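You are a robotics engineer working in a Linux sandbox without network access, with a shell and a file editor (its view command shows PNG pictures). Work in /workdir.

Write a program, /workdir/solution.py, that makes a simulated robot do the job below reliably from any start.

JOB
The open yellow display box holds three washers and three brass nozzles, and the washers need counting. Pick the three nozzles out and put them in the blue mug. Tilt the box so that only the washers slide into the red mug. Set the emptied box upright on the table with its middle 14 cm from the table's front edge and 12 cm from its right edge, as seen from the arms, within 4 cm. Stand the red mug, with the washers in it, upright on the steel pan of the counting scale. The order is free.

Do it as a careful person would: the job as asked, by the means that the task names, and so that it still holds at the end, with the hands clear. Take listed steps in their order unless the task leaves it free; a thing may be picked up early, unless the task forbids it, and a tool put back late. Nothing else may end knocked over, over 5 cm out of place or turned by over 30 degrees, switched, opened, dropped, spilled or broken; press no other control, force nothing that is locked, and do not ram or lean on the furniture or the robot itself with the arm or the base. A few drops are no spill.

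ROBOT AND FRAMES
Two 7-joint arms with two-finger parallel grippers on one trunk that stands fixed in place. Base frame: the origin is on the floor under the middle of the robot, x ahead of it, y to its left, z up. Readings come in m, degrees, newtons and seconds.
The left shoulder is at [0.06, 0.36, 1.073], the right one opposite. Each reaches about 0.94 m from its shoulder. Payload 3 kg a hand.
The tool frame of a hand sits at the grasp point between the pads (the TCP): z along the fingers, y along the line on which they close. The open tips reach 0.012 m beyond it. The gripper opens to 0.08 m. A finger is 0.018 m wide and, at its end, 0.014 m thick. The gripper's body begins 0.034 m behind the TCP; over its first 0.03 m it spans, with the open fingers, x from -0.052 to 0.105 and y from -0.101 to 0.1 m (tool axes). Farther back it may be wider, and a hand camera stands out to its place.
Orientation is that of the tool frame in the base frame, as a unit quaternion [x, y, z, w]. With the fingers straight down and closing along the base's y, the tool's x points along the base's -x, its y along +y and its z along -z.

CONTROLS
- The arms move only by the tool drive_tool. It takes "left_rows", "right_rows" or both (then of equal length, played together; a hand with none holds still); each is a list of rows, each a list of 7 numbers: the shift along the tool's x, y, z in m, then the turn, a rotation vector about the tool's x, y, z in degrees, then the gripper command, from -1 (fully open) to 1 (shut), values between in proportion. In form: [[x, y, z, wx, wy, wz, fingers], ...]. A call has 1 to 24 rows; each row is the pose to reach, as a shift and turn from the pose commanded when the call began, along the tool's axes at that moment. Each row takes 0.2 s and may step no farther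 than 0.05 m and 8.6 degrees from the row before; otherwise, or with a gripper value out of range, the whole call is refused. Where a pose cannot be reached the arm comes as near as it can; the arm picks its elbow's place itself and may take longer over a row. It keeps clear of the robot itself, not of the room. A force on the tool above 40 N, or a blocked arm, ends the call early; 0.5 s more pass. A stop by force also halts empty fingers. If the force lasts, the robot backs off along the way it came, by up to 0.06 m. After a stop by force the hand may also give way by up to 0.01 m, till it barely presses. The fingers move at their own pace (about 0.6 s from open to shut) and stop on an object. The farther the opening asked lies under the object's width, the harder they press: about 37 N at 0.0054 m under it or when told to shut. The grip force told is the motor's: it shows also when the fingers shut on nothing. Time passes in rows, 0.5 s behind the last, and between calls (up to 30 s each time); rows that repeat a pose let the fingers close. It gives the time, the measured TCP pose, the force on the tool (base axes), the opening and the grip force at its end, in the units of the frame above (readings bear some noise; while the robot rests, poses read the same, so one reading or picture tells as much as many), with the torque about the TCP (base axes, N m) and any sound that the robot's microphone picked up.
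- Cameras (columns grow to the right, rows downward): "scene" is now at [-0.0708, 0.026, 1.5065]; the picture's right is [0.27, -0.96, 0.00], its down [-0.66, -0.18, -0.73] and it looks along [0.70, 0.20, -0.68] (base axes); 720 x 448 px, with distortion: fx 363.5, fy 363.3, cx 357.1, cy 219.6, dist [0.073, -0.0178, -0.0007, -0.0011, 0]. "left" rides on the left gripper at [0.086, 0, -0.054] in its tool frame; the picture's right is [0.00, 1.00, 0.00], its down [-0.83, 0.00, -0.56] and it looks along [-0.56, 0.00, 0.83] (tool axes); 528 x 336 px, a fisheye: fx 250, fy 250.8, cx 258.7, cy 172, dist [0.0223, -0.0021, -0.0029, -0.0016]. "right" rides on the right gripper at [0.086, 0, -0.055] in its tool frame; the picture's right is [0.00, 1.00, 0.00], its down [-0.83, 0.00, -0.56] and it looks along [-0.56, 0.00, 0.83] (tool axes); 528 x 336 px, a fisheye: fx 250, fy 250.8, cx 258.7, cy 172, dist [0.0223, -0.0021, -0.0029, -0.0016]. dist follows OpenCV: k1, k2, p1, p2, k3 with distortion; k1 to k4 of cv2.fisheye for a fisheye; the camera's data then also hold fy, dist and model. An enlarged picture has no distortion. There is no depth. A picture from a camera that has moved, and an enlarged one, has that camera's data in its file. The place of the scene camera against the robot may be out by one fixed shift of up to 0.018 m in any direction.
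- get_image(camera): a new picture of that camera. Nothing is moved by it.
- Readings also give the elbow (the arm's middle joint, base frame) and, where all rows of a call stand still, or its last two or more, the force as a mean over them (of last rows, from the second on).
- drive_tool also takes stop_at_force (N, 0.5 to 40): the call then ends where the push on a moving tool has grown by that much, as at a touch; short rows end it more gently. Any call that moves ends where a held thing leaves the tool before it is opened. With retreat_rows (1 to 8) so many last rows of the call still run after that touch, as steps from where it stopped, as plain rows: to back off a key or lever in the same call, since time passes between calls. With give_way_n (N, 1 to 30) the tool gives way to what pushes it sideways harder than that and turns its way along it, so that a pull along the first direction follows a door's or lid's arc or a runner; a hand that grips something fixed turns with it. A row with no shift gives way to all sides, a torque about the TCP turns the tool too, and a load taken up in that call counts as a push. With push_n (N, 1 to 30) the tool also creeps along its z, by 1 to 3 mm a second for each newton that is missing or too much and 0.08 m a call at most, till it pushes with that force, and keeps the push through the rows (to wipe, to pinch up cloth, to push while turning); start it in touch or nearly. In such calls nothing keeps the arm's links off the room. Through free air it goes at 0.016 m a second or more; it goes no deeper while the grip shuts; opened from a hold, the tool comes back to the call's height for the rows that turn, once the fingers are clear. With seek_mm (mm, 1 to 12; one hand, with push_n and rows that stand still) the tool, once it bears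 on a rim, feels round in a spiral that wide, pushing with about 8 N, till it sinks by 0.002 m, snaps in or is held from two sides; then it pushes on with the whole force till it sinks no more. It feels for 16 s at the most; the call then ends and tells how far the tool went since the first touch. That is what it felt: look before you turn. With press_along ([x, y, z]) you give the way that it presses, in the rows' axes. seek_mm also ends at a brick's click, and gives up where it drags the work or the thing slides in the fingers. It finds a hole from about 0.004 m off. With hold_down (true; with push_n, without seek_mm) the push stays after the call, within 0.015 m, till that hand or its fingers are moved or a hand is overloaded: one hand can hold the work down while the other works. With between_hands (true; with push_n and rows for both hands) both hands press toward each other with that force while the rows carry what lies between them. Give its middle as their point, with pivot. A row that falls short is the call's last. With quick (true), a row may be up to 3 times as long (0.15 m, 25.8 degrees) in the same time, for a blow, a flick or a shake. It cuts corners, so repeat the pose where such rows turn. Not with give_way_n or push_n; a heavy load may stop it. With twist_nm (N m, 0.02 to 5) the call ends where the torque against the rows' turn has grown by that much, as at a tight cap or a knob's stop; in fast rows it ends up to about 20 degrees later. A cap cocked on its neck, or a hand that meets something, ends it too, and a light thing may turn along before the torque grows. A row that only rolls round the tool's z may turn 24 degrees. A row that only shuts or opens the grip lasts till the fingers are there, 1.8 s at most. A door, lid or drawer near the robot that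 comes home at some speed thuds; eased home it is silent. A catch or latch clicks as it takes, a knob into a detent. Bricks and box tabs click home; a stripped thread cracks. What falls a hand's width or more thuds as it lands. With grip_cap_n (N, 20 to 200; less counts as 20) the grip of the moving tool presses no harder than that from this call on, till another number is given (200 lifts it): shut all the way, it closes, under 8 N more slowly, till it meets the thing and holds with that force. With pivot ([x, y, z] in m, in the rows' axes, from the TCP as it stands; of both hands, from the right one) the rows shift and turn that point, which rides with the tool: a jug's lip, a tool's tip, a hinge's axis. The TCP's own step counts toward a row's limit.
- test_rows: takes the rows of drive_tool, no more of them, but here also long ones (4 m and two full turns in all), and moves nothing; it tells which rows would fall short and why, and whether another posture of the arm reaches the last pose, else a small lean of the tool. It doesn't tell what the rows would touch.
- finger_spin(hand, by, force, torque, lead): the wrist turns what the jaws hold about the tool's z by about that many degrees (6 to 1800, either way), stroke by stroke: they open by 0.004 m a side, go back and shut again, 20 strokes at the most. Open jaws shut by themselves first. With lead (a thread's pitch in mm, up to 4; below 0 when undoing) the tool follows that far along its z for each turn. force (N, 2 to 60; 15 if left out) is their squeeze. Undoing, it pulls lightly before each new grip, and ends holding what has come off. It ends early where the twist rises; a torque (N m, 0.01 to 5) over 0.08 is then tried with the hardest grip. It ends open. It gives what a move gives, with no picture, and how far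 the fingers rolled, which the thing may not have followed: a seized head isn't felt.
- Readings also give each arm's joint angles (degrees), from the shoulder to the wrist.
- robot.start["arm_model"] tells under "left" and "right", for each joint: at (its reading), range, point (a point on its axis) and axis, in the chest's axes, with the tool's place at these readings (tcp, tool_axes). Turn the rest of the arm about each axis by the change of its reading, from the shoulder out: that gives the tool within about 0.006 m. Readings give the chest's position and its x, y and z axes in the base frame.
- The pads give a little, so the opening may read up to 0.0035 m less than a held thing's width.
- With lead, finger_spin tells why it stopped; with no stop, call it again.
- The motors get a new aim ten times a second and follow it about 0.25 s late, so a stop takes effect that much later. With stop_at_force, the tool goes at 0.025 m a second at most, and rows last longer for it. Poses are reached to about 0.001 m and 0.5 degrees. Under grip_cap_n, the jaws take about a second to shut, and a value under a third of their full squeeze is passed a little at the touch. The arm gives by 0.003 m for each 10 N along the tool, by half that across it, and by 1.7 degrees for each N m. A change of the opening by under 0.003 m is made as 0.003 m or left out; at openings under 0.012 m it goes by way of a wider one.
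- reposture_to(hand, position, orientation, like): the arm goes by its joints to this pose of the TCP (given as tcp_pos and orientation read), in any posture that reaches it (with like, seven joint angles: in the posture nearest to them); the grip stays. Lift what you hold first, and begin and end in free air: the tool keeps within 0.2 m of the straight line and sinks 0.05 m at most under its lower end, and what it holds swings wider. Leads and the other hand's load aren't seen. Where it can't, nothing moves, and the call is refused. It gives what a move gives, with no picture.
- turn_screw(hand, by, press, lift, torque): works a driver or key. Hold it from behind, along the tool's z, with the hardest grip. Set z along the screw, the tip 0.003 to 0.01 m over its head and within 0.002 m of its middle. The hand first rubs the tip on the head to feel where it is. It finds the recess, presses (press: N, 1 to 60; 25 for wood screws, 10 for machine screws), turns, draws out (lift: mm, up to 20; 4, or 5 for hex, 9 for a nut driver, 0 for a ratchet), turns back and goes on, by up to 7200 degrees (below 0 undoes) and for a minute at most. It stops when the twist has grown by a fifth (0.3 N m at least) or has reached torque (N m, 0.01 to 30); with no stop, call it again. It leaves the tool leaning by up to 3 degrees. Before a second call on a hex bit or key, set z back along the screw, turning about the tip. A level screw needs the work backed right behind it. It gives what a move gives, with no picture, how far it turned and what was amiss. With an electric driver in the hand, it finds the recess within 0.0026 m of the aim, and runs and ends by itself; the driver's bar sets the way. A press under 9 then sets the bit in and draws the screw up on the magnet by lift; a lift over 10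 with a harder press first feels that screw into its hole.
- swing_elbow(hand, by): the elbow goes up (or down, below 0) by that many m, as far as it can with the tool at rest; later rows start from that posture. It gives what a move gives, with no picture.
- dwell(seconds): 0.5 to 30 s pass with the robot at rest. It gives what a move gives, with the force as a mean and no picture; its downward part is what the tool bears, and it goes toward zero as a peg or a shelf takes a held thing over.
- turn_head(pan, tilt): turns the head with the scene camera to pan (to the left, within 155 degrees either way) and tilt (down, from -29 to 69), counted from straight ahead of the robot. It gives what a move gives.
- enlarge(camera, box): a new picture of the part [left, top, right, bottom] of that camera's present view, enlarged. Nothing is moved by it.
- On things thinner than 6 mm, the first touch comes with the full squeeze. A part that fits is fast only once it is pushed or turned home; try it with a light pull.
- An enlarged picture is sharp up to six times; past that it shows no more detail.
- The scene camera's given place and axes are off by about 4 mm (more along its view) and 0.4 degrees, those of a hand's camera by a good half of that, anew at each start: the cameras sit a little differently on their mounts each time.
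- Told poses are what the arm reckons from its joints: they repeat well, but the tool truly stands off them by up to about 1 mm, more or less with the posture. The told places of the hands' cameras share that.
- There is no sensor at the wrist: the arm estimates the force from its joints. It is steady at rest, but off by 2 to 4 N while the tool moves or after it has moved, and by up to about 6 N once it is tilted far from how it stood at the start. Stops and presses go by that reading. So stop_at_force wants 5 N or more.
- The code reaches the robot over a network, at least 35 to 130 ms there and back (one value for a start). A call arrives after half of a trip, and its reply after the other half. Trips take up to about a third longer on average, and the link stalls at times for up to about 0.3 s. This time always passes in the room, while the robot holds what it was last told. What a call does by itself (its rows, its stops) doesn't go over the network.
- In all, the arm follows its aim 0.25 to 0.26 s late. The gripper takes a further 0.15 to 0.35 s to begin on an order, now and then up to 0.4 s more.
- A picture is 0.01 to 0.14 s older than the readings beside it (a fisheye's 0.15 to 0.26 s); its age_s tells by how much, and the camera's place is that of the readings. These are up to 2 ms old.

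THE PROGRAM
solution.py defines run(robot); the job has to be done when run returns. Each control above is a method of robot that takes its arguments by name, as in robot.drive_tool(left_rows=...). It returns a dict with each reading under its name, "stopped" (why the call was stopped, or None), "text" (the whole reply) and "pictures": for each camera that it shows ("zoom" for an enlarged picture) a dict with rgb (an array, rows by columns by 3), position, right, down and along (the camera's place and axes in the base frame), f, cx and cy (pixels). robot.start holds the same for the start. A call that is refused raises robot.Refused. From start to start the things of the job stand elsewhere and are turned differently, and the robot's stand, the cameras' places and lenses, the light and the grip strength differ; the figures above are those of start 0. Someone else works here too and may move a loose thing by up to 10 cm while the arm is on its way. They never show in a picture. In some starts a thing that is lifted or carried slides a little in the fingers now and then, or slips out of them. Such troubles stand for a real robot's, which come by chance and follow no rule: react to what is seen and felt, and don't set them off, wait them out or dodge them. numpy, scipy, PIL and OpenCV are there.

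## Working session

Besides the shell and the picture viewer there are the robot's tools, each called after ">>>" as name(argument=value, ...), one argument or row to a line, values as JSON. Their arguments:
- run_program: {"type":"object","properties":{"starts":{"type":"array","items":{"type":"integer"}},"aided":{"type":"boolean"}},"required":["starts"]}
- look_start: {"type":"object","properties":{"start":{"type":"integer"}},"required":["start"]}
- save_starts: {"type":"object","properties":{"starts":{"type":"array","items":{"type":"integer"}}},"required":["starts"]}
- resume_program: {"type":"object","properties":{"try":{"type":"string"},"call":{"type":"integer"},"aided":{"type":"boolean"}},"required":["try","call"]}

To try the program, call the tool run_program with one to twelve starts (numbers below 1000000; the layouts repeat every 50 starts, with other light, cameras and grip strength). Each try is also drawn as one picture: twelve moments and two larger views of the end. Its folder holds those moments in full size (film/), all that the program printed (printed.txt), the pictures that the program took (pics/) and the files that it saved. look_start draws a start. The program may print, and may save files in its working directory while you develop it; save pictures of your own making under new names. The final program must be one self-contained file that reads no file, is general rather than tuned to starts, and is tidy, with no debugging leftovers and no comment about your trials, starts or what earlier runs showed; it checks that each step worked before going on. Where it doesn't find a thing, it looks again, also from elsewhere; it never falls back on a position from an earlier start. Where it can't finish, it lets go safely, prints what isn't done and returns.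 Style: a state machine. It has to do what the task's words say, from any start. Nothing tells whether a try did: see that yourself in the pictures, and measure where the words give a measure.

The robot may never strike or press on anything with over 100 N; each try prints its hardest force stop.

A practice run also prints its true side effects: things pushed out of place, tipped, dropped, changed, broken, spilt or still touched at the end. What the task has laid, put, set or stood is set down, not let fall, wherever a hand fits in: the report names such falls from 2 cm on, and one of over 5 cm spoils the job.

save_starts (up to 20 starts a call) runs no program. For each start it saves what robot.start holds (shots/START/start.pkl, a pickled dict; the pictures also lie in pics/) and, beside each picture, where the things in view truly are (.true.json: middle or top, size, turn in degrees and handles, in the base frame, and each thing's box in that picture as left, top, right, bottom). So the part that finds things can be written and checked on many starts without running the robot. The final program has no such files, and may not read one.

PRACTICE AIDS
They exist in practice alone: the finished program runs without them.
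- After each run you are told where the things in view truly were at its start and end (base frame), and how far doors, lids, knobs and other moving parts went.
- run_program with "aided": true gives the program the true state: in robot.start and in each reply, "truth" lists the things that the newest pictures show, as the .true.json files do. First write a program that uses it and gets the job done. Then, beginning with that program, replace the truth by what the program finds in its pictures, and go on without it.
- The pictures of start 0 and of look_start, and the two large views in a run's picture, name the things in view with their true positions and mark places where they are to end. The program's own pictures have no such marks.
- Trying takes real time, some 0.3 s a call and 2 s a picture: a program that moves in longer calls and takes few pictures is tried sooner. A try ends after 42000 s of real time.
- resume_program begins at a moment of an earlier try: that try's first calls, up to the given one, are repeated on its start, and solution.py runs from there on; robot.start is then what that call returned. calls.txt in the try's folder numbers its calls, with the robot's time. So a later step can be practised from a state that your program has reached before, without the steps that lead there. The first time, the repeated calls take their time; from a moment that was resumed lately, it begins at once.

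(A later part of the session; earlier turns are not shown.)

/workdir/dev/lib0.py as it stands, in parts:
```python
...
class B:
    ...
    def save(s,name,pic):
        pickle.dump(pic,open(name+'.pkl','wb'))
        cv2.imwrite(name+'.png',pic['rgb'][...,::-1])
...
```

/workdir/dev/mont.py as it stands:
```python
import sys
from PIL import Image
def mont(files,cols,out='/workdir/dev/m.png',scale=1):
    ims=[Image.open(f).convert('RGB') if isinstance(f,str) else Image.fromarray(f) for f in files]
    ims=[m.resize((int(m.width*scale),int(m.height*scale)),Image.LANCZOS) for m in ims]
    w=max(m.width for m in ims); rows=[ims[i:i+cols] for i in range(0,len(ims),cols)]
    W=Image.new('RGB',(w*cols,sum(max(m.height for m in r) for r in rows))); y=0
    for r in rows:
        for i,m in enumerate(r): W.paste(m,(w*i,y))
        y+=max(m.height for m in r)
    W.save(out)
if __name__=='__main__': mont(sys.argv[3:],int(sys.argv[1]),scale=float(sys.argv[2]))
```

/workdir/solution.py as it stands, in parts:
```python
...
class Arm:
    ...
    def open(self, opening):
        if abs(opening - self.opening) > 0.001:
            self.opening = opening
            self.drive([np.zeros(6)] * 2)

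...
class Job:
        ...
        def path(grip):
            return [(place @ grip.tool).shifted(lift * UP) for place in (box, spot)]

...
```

```bash
cd /workdir && md5sum solution.py && cat > dev/verify.py <<'E'
"""for runs without a log: last close-ups of the blue mug, the red mug and the box, found by where they look"""
import sys, glob, json, numpy as np; sys.path.insert(0,'/workdir/dev')
from PIL import Image, ImageDraw
from mont import mont
BLUE={40:(.49,.346),41:(.51,.303),42:(.412,.262),43:(.554,.277),44:(.516,.189),45:(.474,.273),46:(.416,.348),47:(.589,.386),48:(.402,.423),49:(.5,.182)}
ims=[]
for r in sys.argv[1:]:
    n=int(r.split('start')[1]); Z=[]
    for f in sorted(glob.glob(r+'/pics/*_zoom.png')):
        d=json.load(open(f[:-3]+'json')); p,a=np.array(d['position']),np.array(d['along']); w,h=Image.open(f).size
        ray=a+np.array(d['right'])*(w/2-d['cx'])/d['f']+np.array(d['down'])*(h/2-d['cy'])/d['f']
        t=(0.82-p[2])/ray[2]; Z.append((f,(p+t*ray)[:2],p[2],w/d['f']*t))
    mugs=[z for z in Z if z[2]<0.985 and z[3]<0.12]
    blue=[z for z in mugs if np.hypot(*(z[1]-BLUE[n%50]))<0.04]; red=[z for z in mugs if np.hypot(*(z[1]-BLUE[n%50]))>0.06]
    for z in (blue[-1],red[-1],Z[-1]):
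        im=Image.open(z[0]).convert('RGB'); im.thumbnail((280,280)); W=Image.new('RGB',(280,280)); W.paste(im)
        ImageDraw.Draw(W).text((2,2),f'{n} {z[0][-12:-9]}',fill='yellow'); ims.append(np.array(W))
mont(ims,6)
E
python dev/verify.py runs/054_*; python - <<'E'
import numpy as np
T={40:((.85,.47),(.491,-.227),(.839,.101),(.825,.09)),41:((.8,.47),(.443,-.226),(.775,.08),(.775,.09)),42:((.85,.52),(.489,-.179),(.826,.158),(.825,.14)),43:((.85,.57),(.495,-.128),(.835,.189),(.825,.19)),44:((.8,.47),(.436,-.232),(.77,.078),(.775,.09)),45:((.8,.57),(.431,-.126),(.779,.186),(.775,.19)),46:((.85,.52),(.491,-.181),(.834,.146),(.825,.14)),47:((.85,.52),(.49,-.175),(.811,.133),(.825,.14)),48:((.85,.52),(.491,-.181),(.831,.133),(.825,.14)),49:((.8,.52),(.443,-.177),(.791,.143),(.775,.14))}
for n,(t,b,m,p) in T.items(): print(n,'box off mark mm',round(1000*np.hypot(b[0]-t[0]+.36,b[1]-t[1]+.70),1),'mug off pan middle mm',round(1000*np.hypot(m[0]-p[0],m[1]-p[1])))
E
grep -c reposture runs/054_*/calls.txt
```

```text
35b11185e21bcf2bcc377c7dacf7b88a  solution.py
40 box off mark mm 3.2 mug off pan middle mm 18
41 box off mark mm 5.0 mug off pan middle mm 10
42 box off mark mm 1.4 mug off pan middle mm 18
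43 box off mark mm 5.4 mug off pan middle mm 10
44 box off mark mm 4.5 mug off pan middle mm 13
45 box off mark mm 9.8 mug off pan middle mm 6
46 box off mark mm 1.4 mug off pan middle mm 11
47 box off mark mm 5.0 mug off pan middle mm 16
48 box off mark mm 1.4 mug off pan middle mm 9
49 box off mark mm 4.2 mug off pan middle mm 16
runs/054_start40/calls.txt:0
runs/054_start41/calls.txt:0
runs/054_start42/calls.txt:0
runs/054_start43/calls.txt:0
runs/054_start44/calls.txt:0
runs/054_start45/calls.txt:0
runs/054_start46/calls.txt:0
runs/054_start47/calls.txt:0
runs/054_start48/calls.txt:0
runs/054_start49/calls.txt:0
```

View /workdir/dev/m.png

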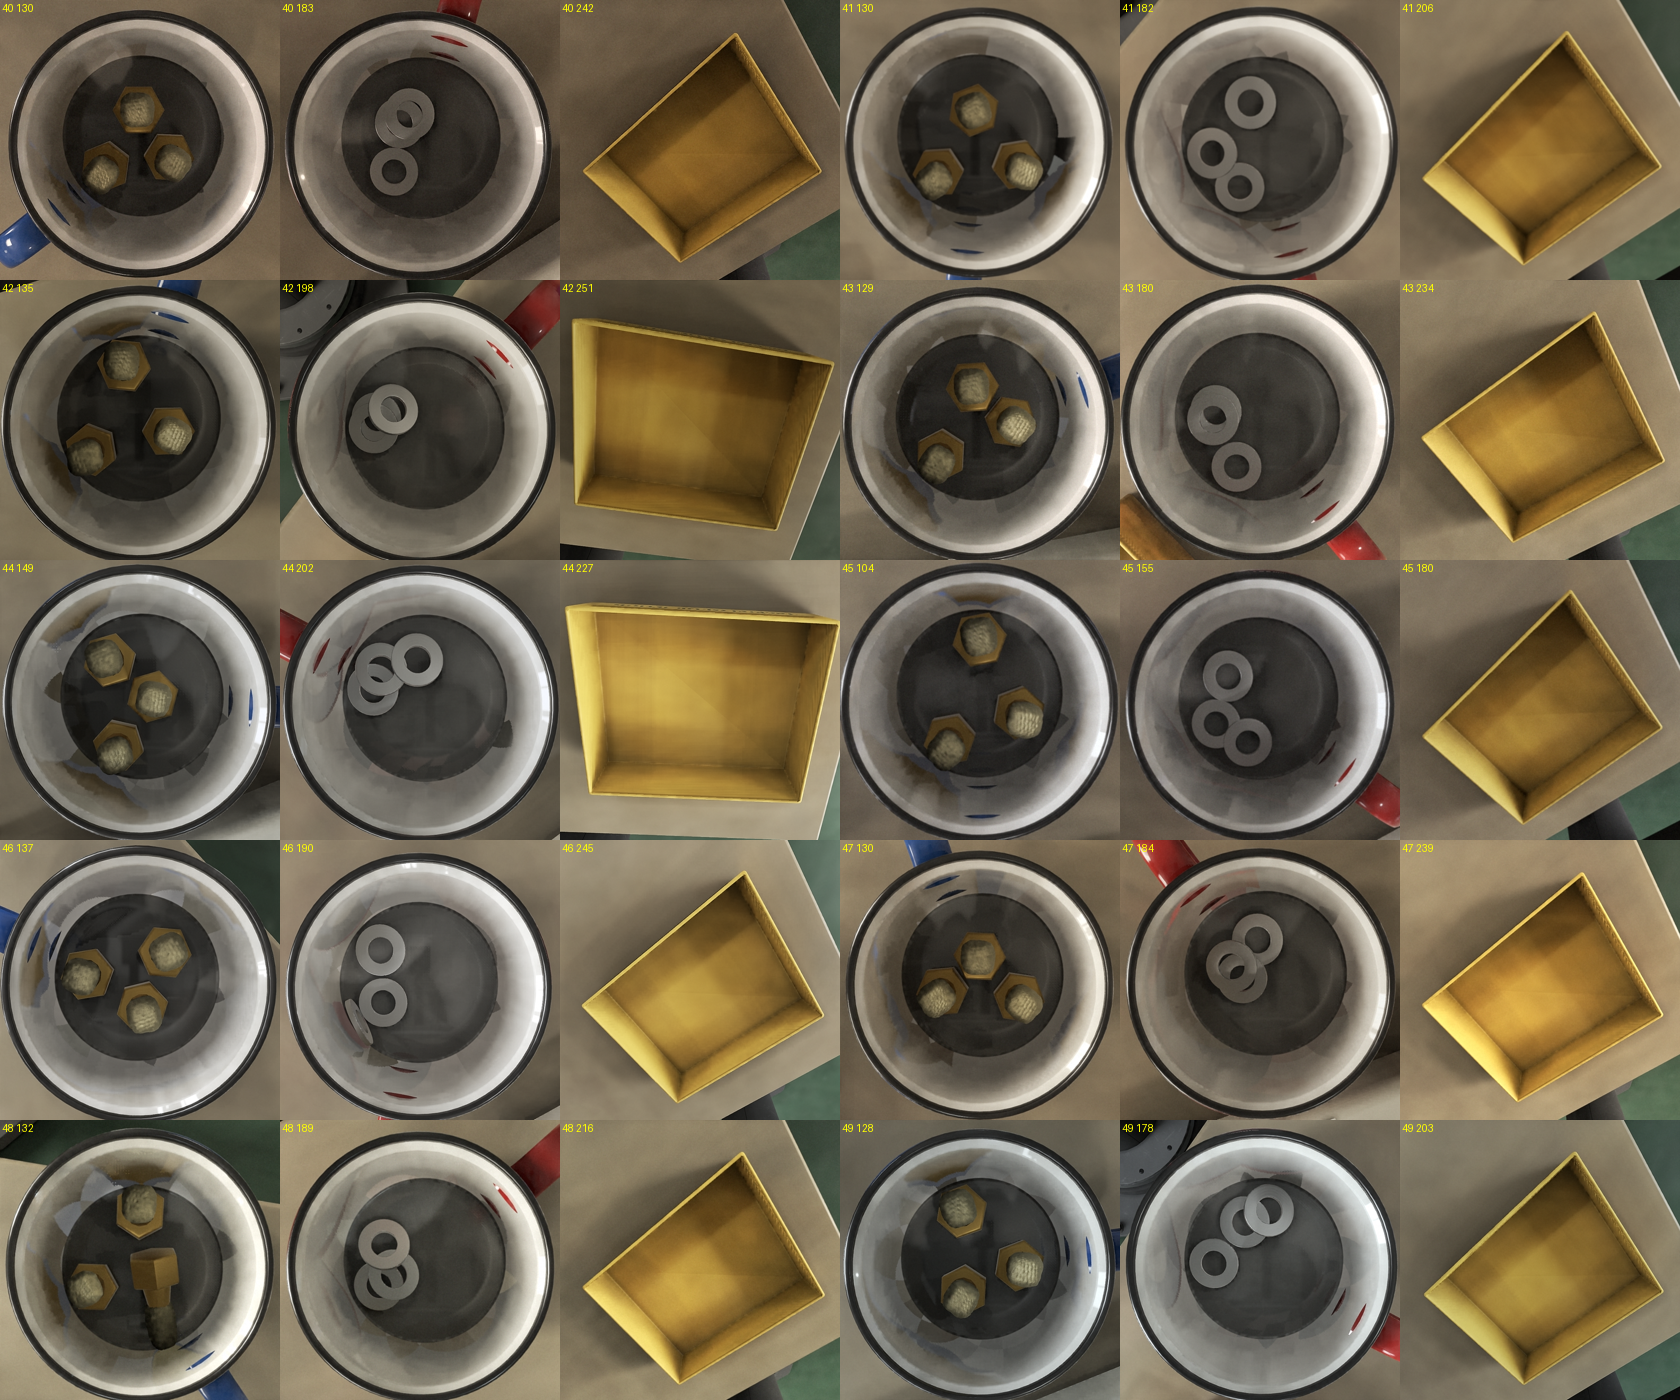

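```bash
cd /workdir && python - <<'E'
from PIL import Image, ImageOps, ImageDraw
W=Image.new('RGB',(1500,500))
for k,(n,p,c) in enumerate(((42,198,(.36,.49)),(43,180,(.37,.56)),(46,190,(.34,.54)))):
    im=Image.open(f'runs/054_start{n}/pics/{p}_zoom.png').convert('RGB'); w,h=im.size; r=0.24*w
    W.paste(ImageOps.autocontrast(im.crop((c[0]*w-r,c[1]*h-r,c[0]*w+r,c[1]*h+r)).resize((500,500),Image.LANCZOS),preserve_tone=True),(500*k,0))
W.save('dev/w3.png')
W=Image.new('RGB',(1600,672))
for k,n in enumerate(range(40,50)):
    im=Image.open(f'runs/054_start{n}/film.png').convert('RGB').crop((960,400,1280,600)).resize((400,224),Image.LANCZOS)
    ImageDraw.Draw(im).text((360,4),str(n),fill='yellow'); W.paste(im,(400*(k%4),224*(k//4)))
W.save('dev/ends.png')
E
cat runs/054_start44/printed.txt runs/054_start42/printed.txt; ls runs/054_start44/film | tail -3
```

```text
carry_nozzle: the left hand lost what it held
The job is done.
bring_box_to_mug: the box cannot be tilted over the red mug from where it stands
All steps are done. Only 1 of the washers can be told apart in the red mug, but none shows in the box or on the table.
09_314s.png
10_369s.png
11_452s.png
```

View /workdir/dev/w3.png

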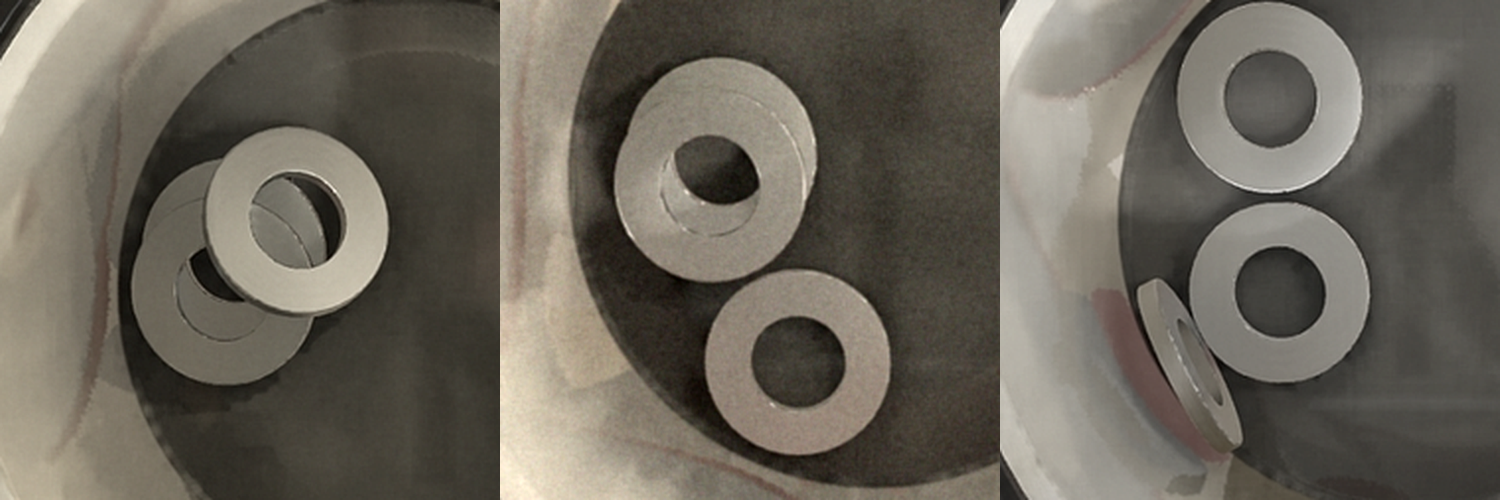

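View /workdir/dev/ends.png

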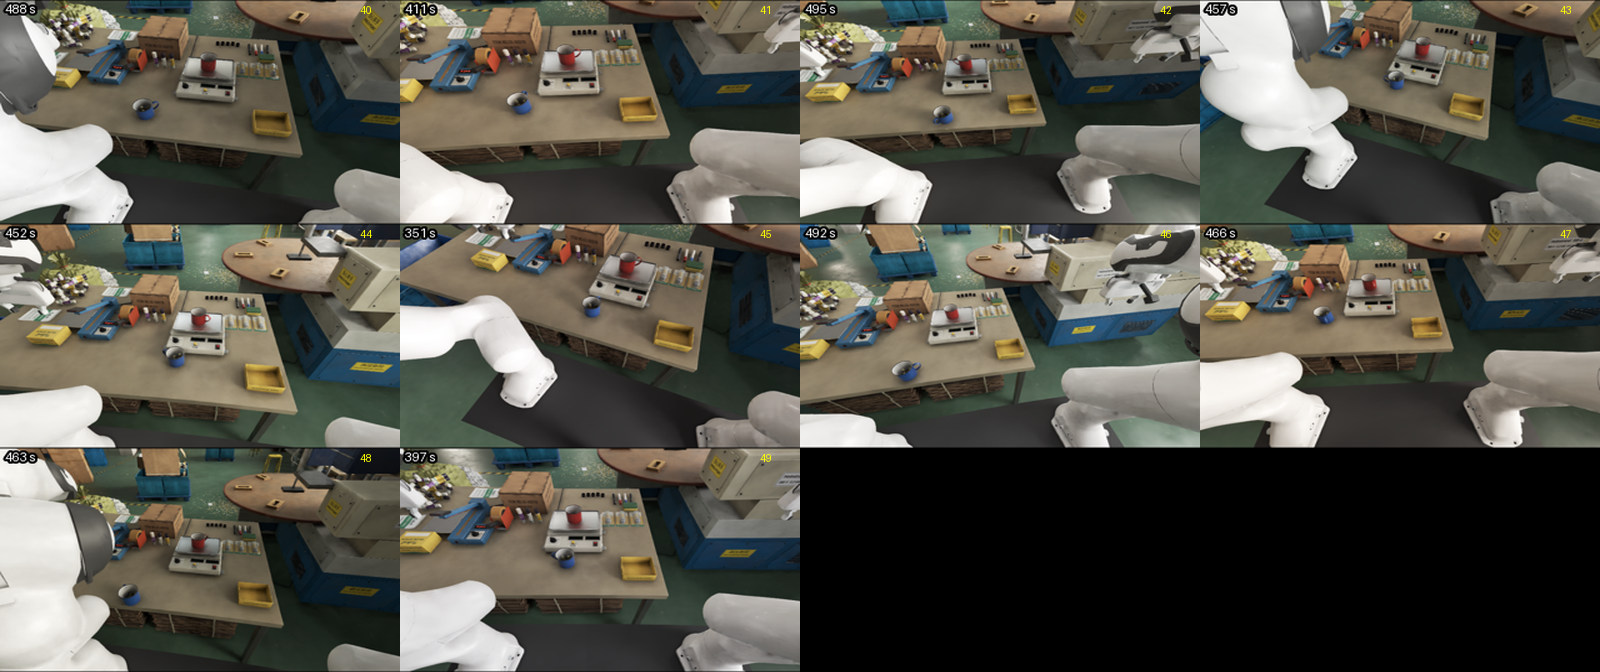

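>>> run_program(
  starts=[92,142,192],
)

```text
start 92: the program ran to its end; ended at 503 s after 205 calls; force stops 0; side effects: none; picture: runs/055_start92/film.png
truly, at the start (base frame, m): glue nozzle middle [0.725, -0.12, 0.766], turned 90.0 degrees; enamel mug middle [0.412, 0.262, 0.78], turned 148.0 degrees; glue nozzle middle [0.735, -0.16, 0.766], turned 90.0 degrees; glue nozzle middle [0.725, -0.2, 0.766], turned 90.0 degrees; display box middle [0.73, -0.16, 0.765], turned -90.0 degrees; enamel mug middle [0.385, -0.027, 0.78], turned 85.0 degrees; washer middle [0.765, -0.2, 0.745], turned 90.0 degrees; washer middle [0.695, -0.16, 0.745], turned 90.0 degrees; washer middle [0.765, -0.12, 0.745], turned 90.0 degrees; packing table middle [0.85, 0.52, 0.37], turned 90.0 degrees; scale pan top [0.825, 0.14, 0.82], turned -90.0 degrees; counting scale tare button middle [0.654, 0.14, 0.796], slid to -0.0 (shut 0.0, open 0.004); counting scale power switch middle [0.64, 0.025, 0.804], turned to -0.0 degrees (shut 0.0, open 56.0); counting scale article dial middle [0.67, 0.245, 0.801], turned to 0.0 degrees (shut 0.0, open 120.0)
truly, at the end (base frame, m): enamel mug middle [0.412, 0.262, 0.78], turned 148.0 degrees; glue nozzle middle [0.431, 0.28, 0.766], turned -124.0 degrees; glue nozzle middle [0.43, 0.238, 0.762], turned -151.0 degrees; display box middle [0.494, -0.178, 0.765], turned -90.0 degrees; enamel mug middle [0.821, 0.154, 0.86], turned 86.0 degrees; packing table middle [0.85, 0.52, 0.37], turned 90.0 degrees; scale pan top [0.825, 0.14, 0.819], turned -90.0 degrees
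truly, parts that move: counting scale tare button slides from 0 (shut) to 4 (open) mm: -0 at the start, -0 to -0 on the way, -0 at the end; counting scale power switch turns from 0 (shut) to 56 (open) degrees: -0 at the start, -0 to -0 on the way, -0 at the end; counting scale article dial turns from 0 (shut) to 120 (open) degrees: 0 at the start, 0 to 0 on the way, 0 at the end; counting scale pan slides from 0 (shut) to 16 (open) mm: 1.5 at the start, 1.5 to 4.1 on the way, 2.3 at the end; bag sealer time dial turns from 0 (shut) to 140 (open) degrees: 0 at the start, 0 to 0 on the way, 0 at the end; bag sealer arm turns from 0 (shut) to 20 (open) degrees: -0 at the start, -0 to -0 on the way, -0 at the end
All steps are done. Only 2 of the washers can be told apart in the red mug, but none shows in the box or on the table.

start 142: the program ran to its end; ended at 424 s after 173 calls; force stops 0; side effects: none; picture: runs/055_start142/film.png
truly, at the start (base frame, m): glue nozzle middle [0.725, -0.12, 0.766], turned 90.0 degrees; enamel mug middle [0.412, 0.262, 0.78], turned 148.0 degrees; glue nozzle middle [0.735, -0.16, 0.766], turned 90.0 degrees; glue nozzle middle [0.725, -0.2, 0.766], turned 90.0 degrees; display box middle [0.73, -0.16, 0.765], turned -90.0 degrees; enamel mug middle [0.385, -0.027, 0.78], turned 85.0 degrees; washer middle [0.765, -0.2, 0.745], turned 90.0 degrees; washer middle [0.695, -0.16, 0.745], turned 90.0 degrees; washer middle [0.765, -0.12, 0.745], turned 90.0 degrees; packing table middle [0.85, 0.52, 0.37], turned 90.0 degrees; scale pan top [0.825, 0.14, 0.82], turned -90.0 degrees; counting scale tare button middle [0.654, 0.14, 0.796], slid to -0.0 (shut 0.0, open 0.004); counting scale article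 dial middle [0.67, 0.245, 0.801], turned to 0.0 degrees (shut 0.0, open 120.0); counting scale power switch middle [0.64, 0.025, 0.804], turned to -0.0 degrees (shut 0.0, open 56.0); counting scale pan middle [0.825, 0.14, 0.819], slid to 0.0015 (shut 0.0, open 0.016)
truly, at the end (base frame, m): glue nozzle middle [0.43, 0.268, 0.766], turned -134.0 degrees; enamel mug middle [0.412, 0.262, 0.78], turned 148.0 degrees; glue nozzle middle [0.434, 0.231, 0.766], turned 141.0 degrees; display box middle [0.488, -0.176, 0.765], turned -90.0 degrees; enamel mug middle [0.825, 0.158, 0.86], turned 73.0 degrees; packing table middle [0.85, 0.52, 0.37], turned 90.0 degrees; scale pan top [0.825, 0.14, 0.819], turned -90.0 degrees
truly, parts that move: counting scale tare button slides from 0 (shut) to 4 (open) mm: -0 at the start, -0 to -0 on the way, -0 at the end; counting scale article dial turns from 0 (shut) to 120 (open) degrees: 0 at the start, 0 to 0 on the way, 0 at the end; counting scale power switch turns from 0 (shut) to 56 (open) degrees: -0 at the start, -0 to -0 on the way, -0 at the end; counting scale pan slides from 0 (shut) to 16 (open) mm: 1.5 at the start, 1.5 to 4.3 on the way, 2.3 at the end
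The job is done.

start 192: the program ran to its end; ended at 468 s after 200 calls; force stops 0; side effects: none; picture: runs/055_start192/film.png
truly, at the start (base frame, m): glue nozzle middle [0.725, -0.12, 0.766], turned 90.0 degrees; enamel mug middle [0.412, 0.262, 0.78], turned 148.0 degrees; glue nozzle middle [0.735, -0.16, 0.766], turned 90.0 degrees; glue nozzle middle [0.725, -0.2, 0.766], turned 90.0 degrees; display box middle [0.73, -0.16, 0.765], turned -90.0 degrees; enamel mug middle [0.385, -0.027, 0.78], turned 85.0 degrees; washer middle [0.765, -0.2, 0.745], turned 90.0 degrees; washer middle [0.695, -0.16, 0.745], turned 90.0 degrees; washer middle [0.765, -0.12, 0.745], turned 90.0 degrees; packing table middle [0.85, 0.52, 0.37], turned 90.0 degrees; scale pan top [0.825, 0.14, 0.82], turned -90.0 degrees; counting scale article dial middle [0.67, 0.245, 0.801], turned to 0.0 degrees (shut 0.0, open 120.0); counting scale tare button middle [0.654, 0.14, 0.796], slid to -0.0 (shut 0.0, open 0.004); counting scale power switch middle [0.64, 0.025, 0.804], turned to -0.0 degrees (shut 0.0, open 56.0); counting scale pan middle [0.825, 0.14, 0.819], slid to 0.0015 (shut 0.0, open 0.016)
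truly, at the end (base frame, m): enamel mug middle [0.412, 0.262, 0.78], turned 148.0 degrees; glue nozzle middle [0.432, 0.232, 0.766], turned 125.0 degrees; glue nozzle middle [0.433, 0.266, 0.766], turned -122.0 degrees; display box middle [0.491, -0.181, 0.765], turned -90.0 degrees; enamel mug middle [0.818, 0.159, 0.86], turned 86.0 degrees; packing table middle [0.85, 0.52, 0.37], turned 90.0 degrees; scale pan top [0.825, 0.14, 0.819], turned -90.0 degrees
truly, parts that move: counting scale article dial turns from 0 (shut) to 120 (open) degrees: 0 at the start, 0 to 0 on the way, 0 at the end; counting scale tare button slides from 0 (shut) to 4 (open) mm: -0 at the start, -0 to -0 on the way, -0 at the end; counting scale power switch turns from 0 (shut) to 56 (open) degrees: -0 at the start, -0 to -0 on the way, -0 at the end; counting scale pan slides from 0 (shut) to 16 (open) mm: 1.5 at the start, 1.5 to 4.3 on the way, 2.3 at the end; bag sealer time dial turns from 0 (shut) to 140 (open) degrees: 0 at the start, 0 to 0 on the way, 0 at the end; bag sealer arm turns from 0 (shut) to 20 (open) degrees: -0 at the start, -0 to -0 on the way, -0 at the end
All steps are done. Only 2 of the washers can be told apart in the red mug, but none shows in the box or on the table.
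```

```bash
cd /workdir && md5sum solution.py dev/final_candidate.py && python dev/verify.py runs/055_* && python - <<'E'
from PIL import Image
import glob
m=Image.open('dev/m.png').convert('RGB'); W=Image.new('RGB',(m.width,m.height+300)); W.paste(m)
for k,r in enumerate(sorted(glob.glob('runs/055_*'))):
    W.paste(Image.open(r+'/film.png').convert('RGB').crop((960,400,1280,600)).resize((480,300),Image.LANCZOS),(490*k,m.height))
W.save('dev/m2.png')
E
cat runs/055_*/printed.txt
```

```text
35b11185e21bcf2bcc377c7dacf7b88a  solution.py
35b11185e21bcf2bcc377c7dacf7b88a  dev/final_candidate.py
The job is done.
All steps are done. Only 2 of the washers can be told apart in the red mug, but none shows in the box or on the table.
All steps are done. Only 2 of the washers can be told apart in the red mug, but none shows in the box or on the table.
```

View /workdir/dev/m2.png

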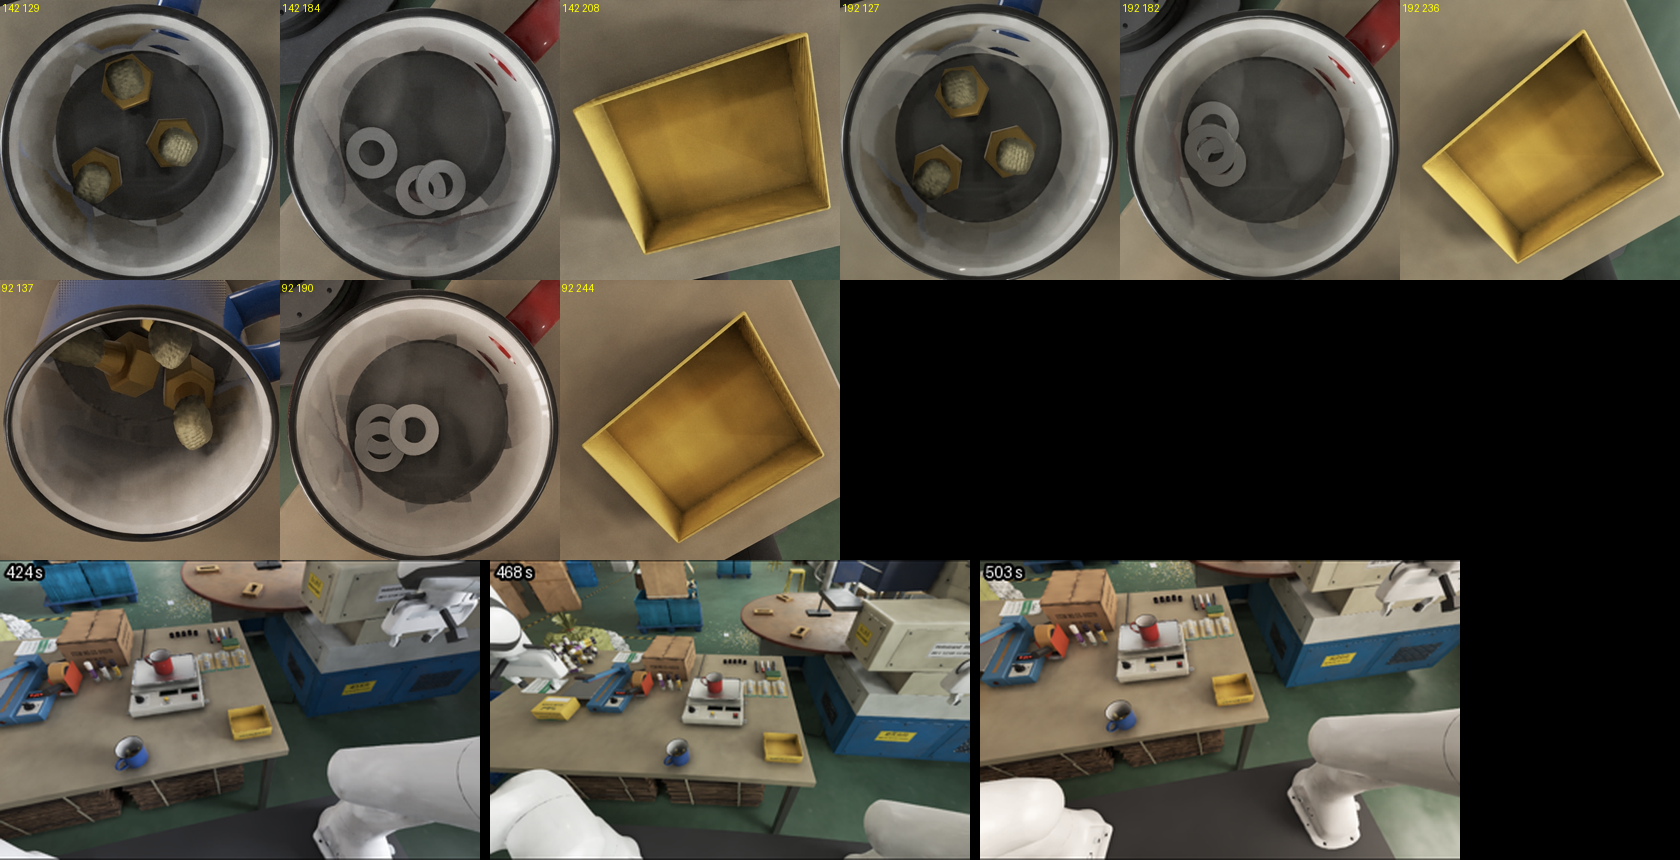

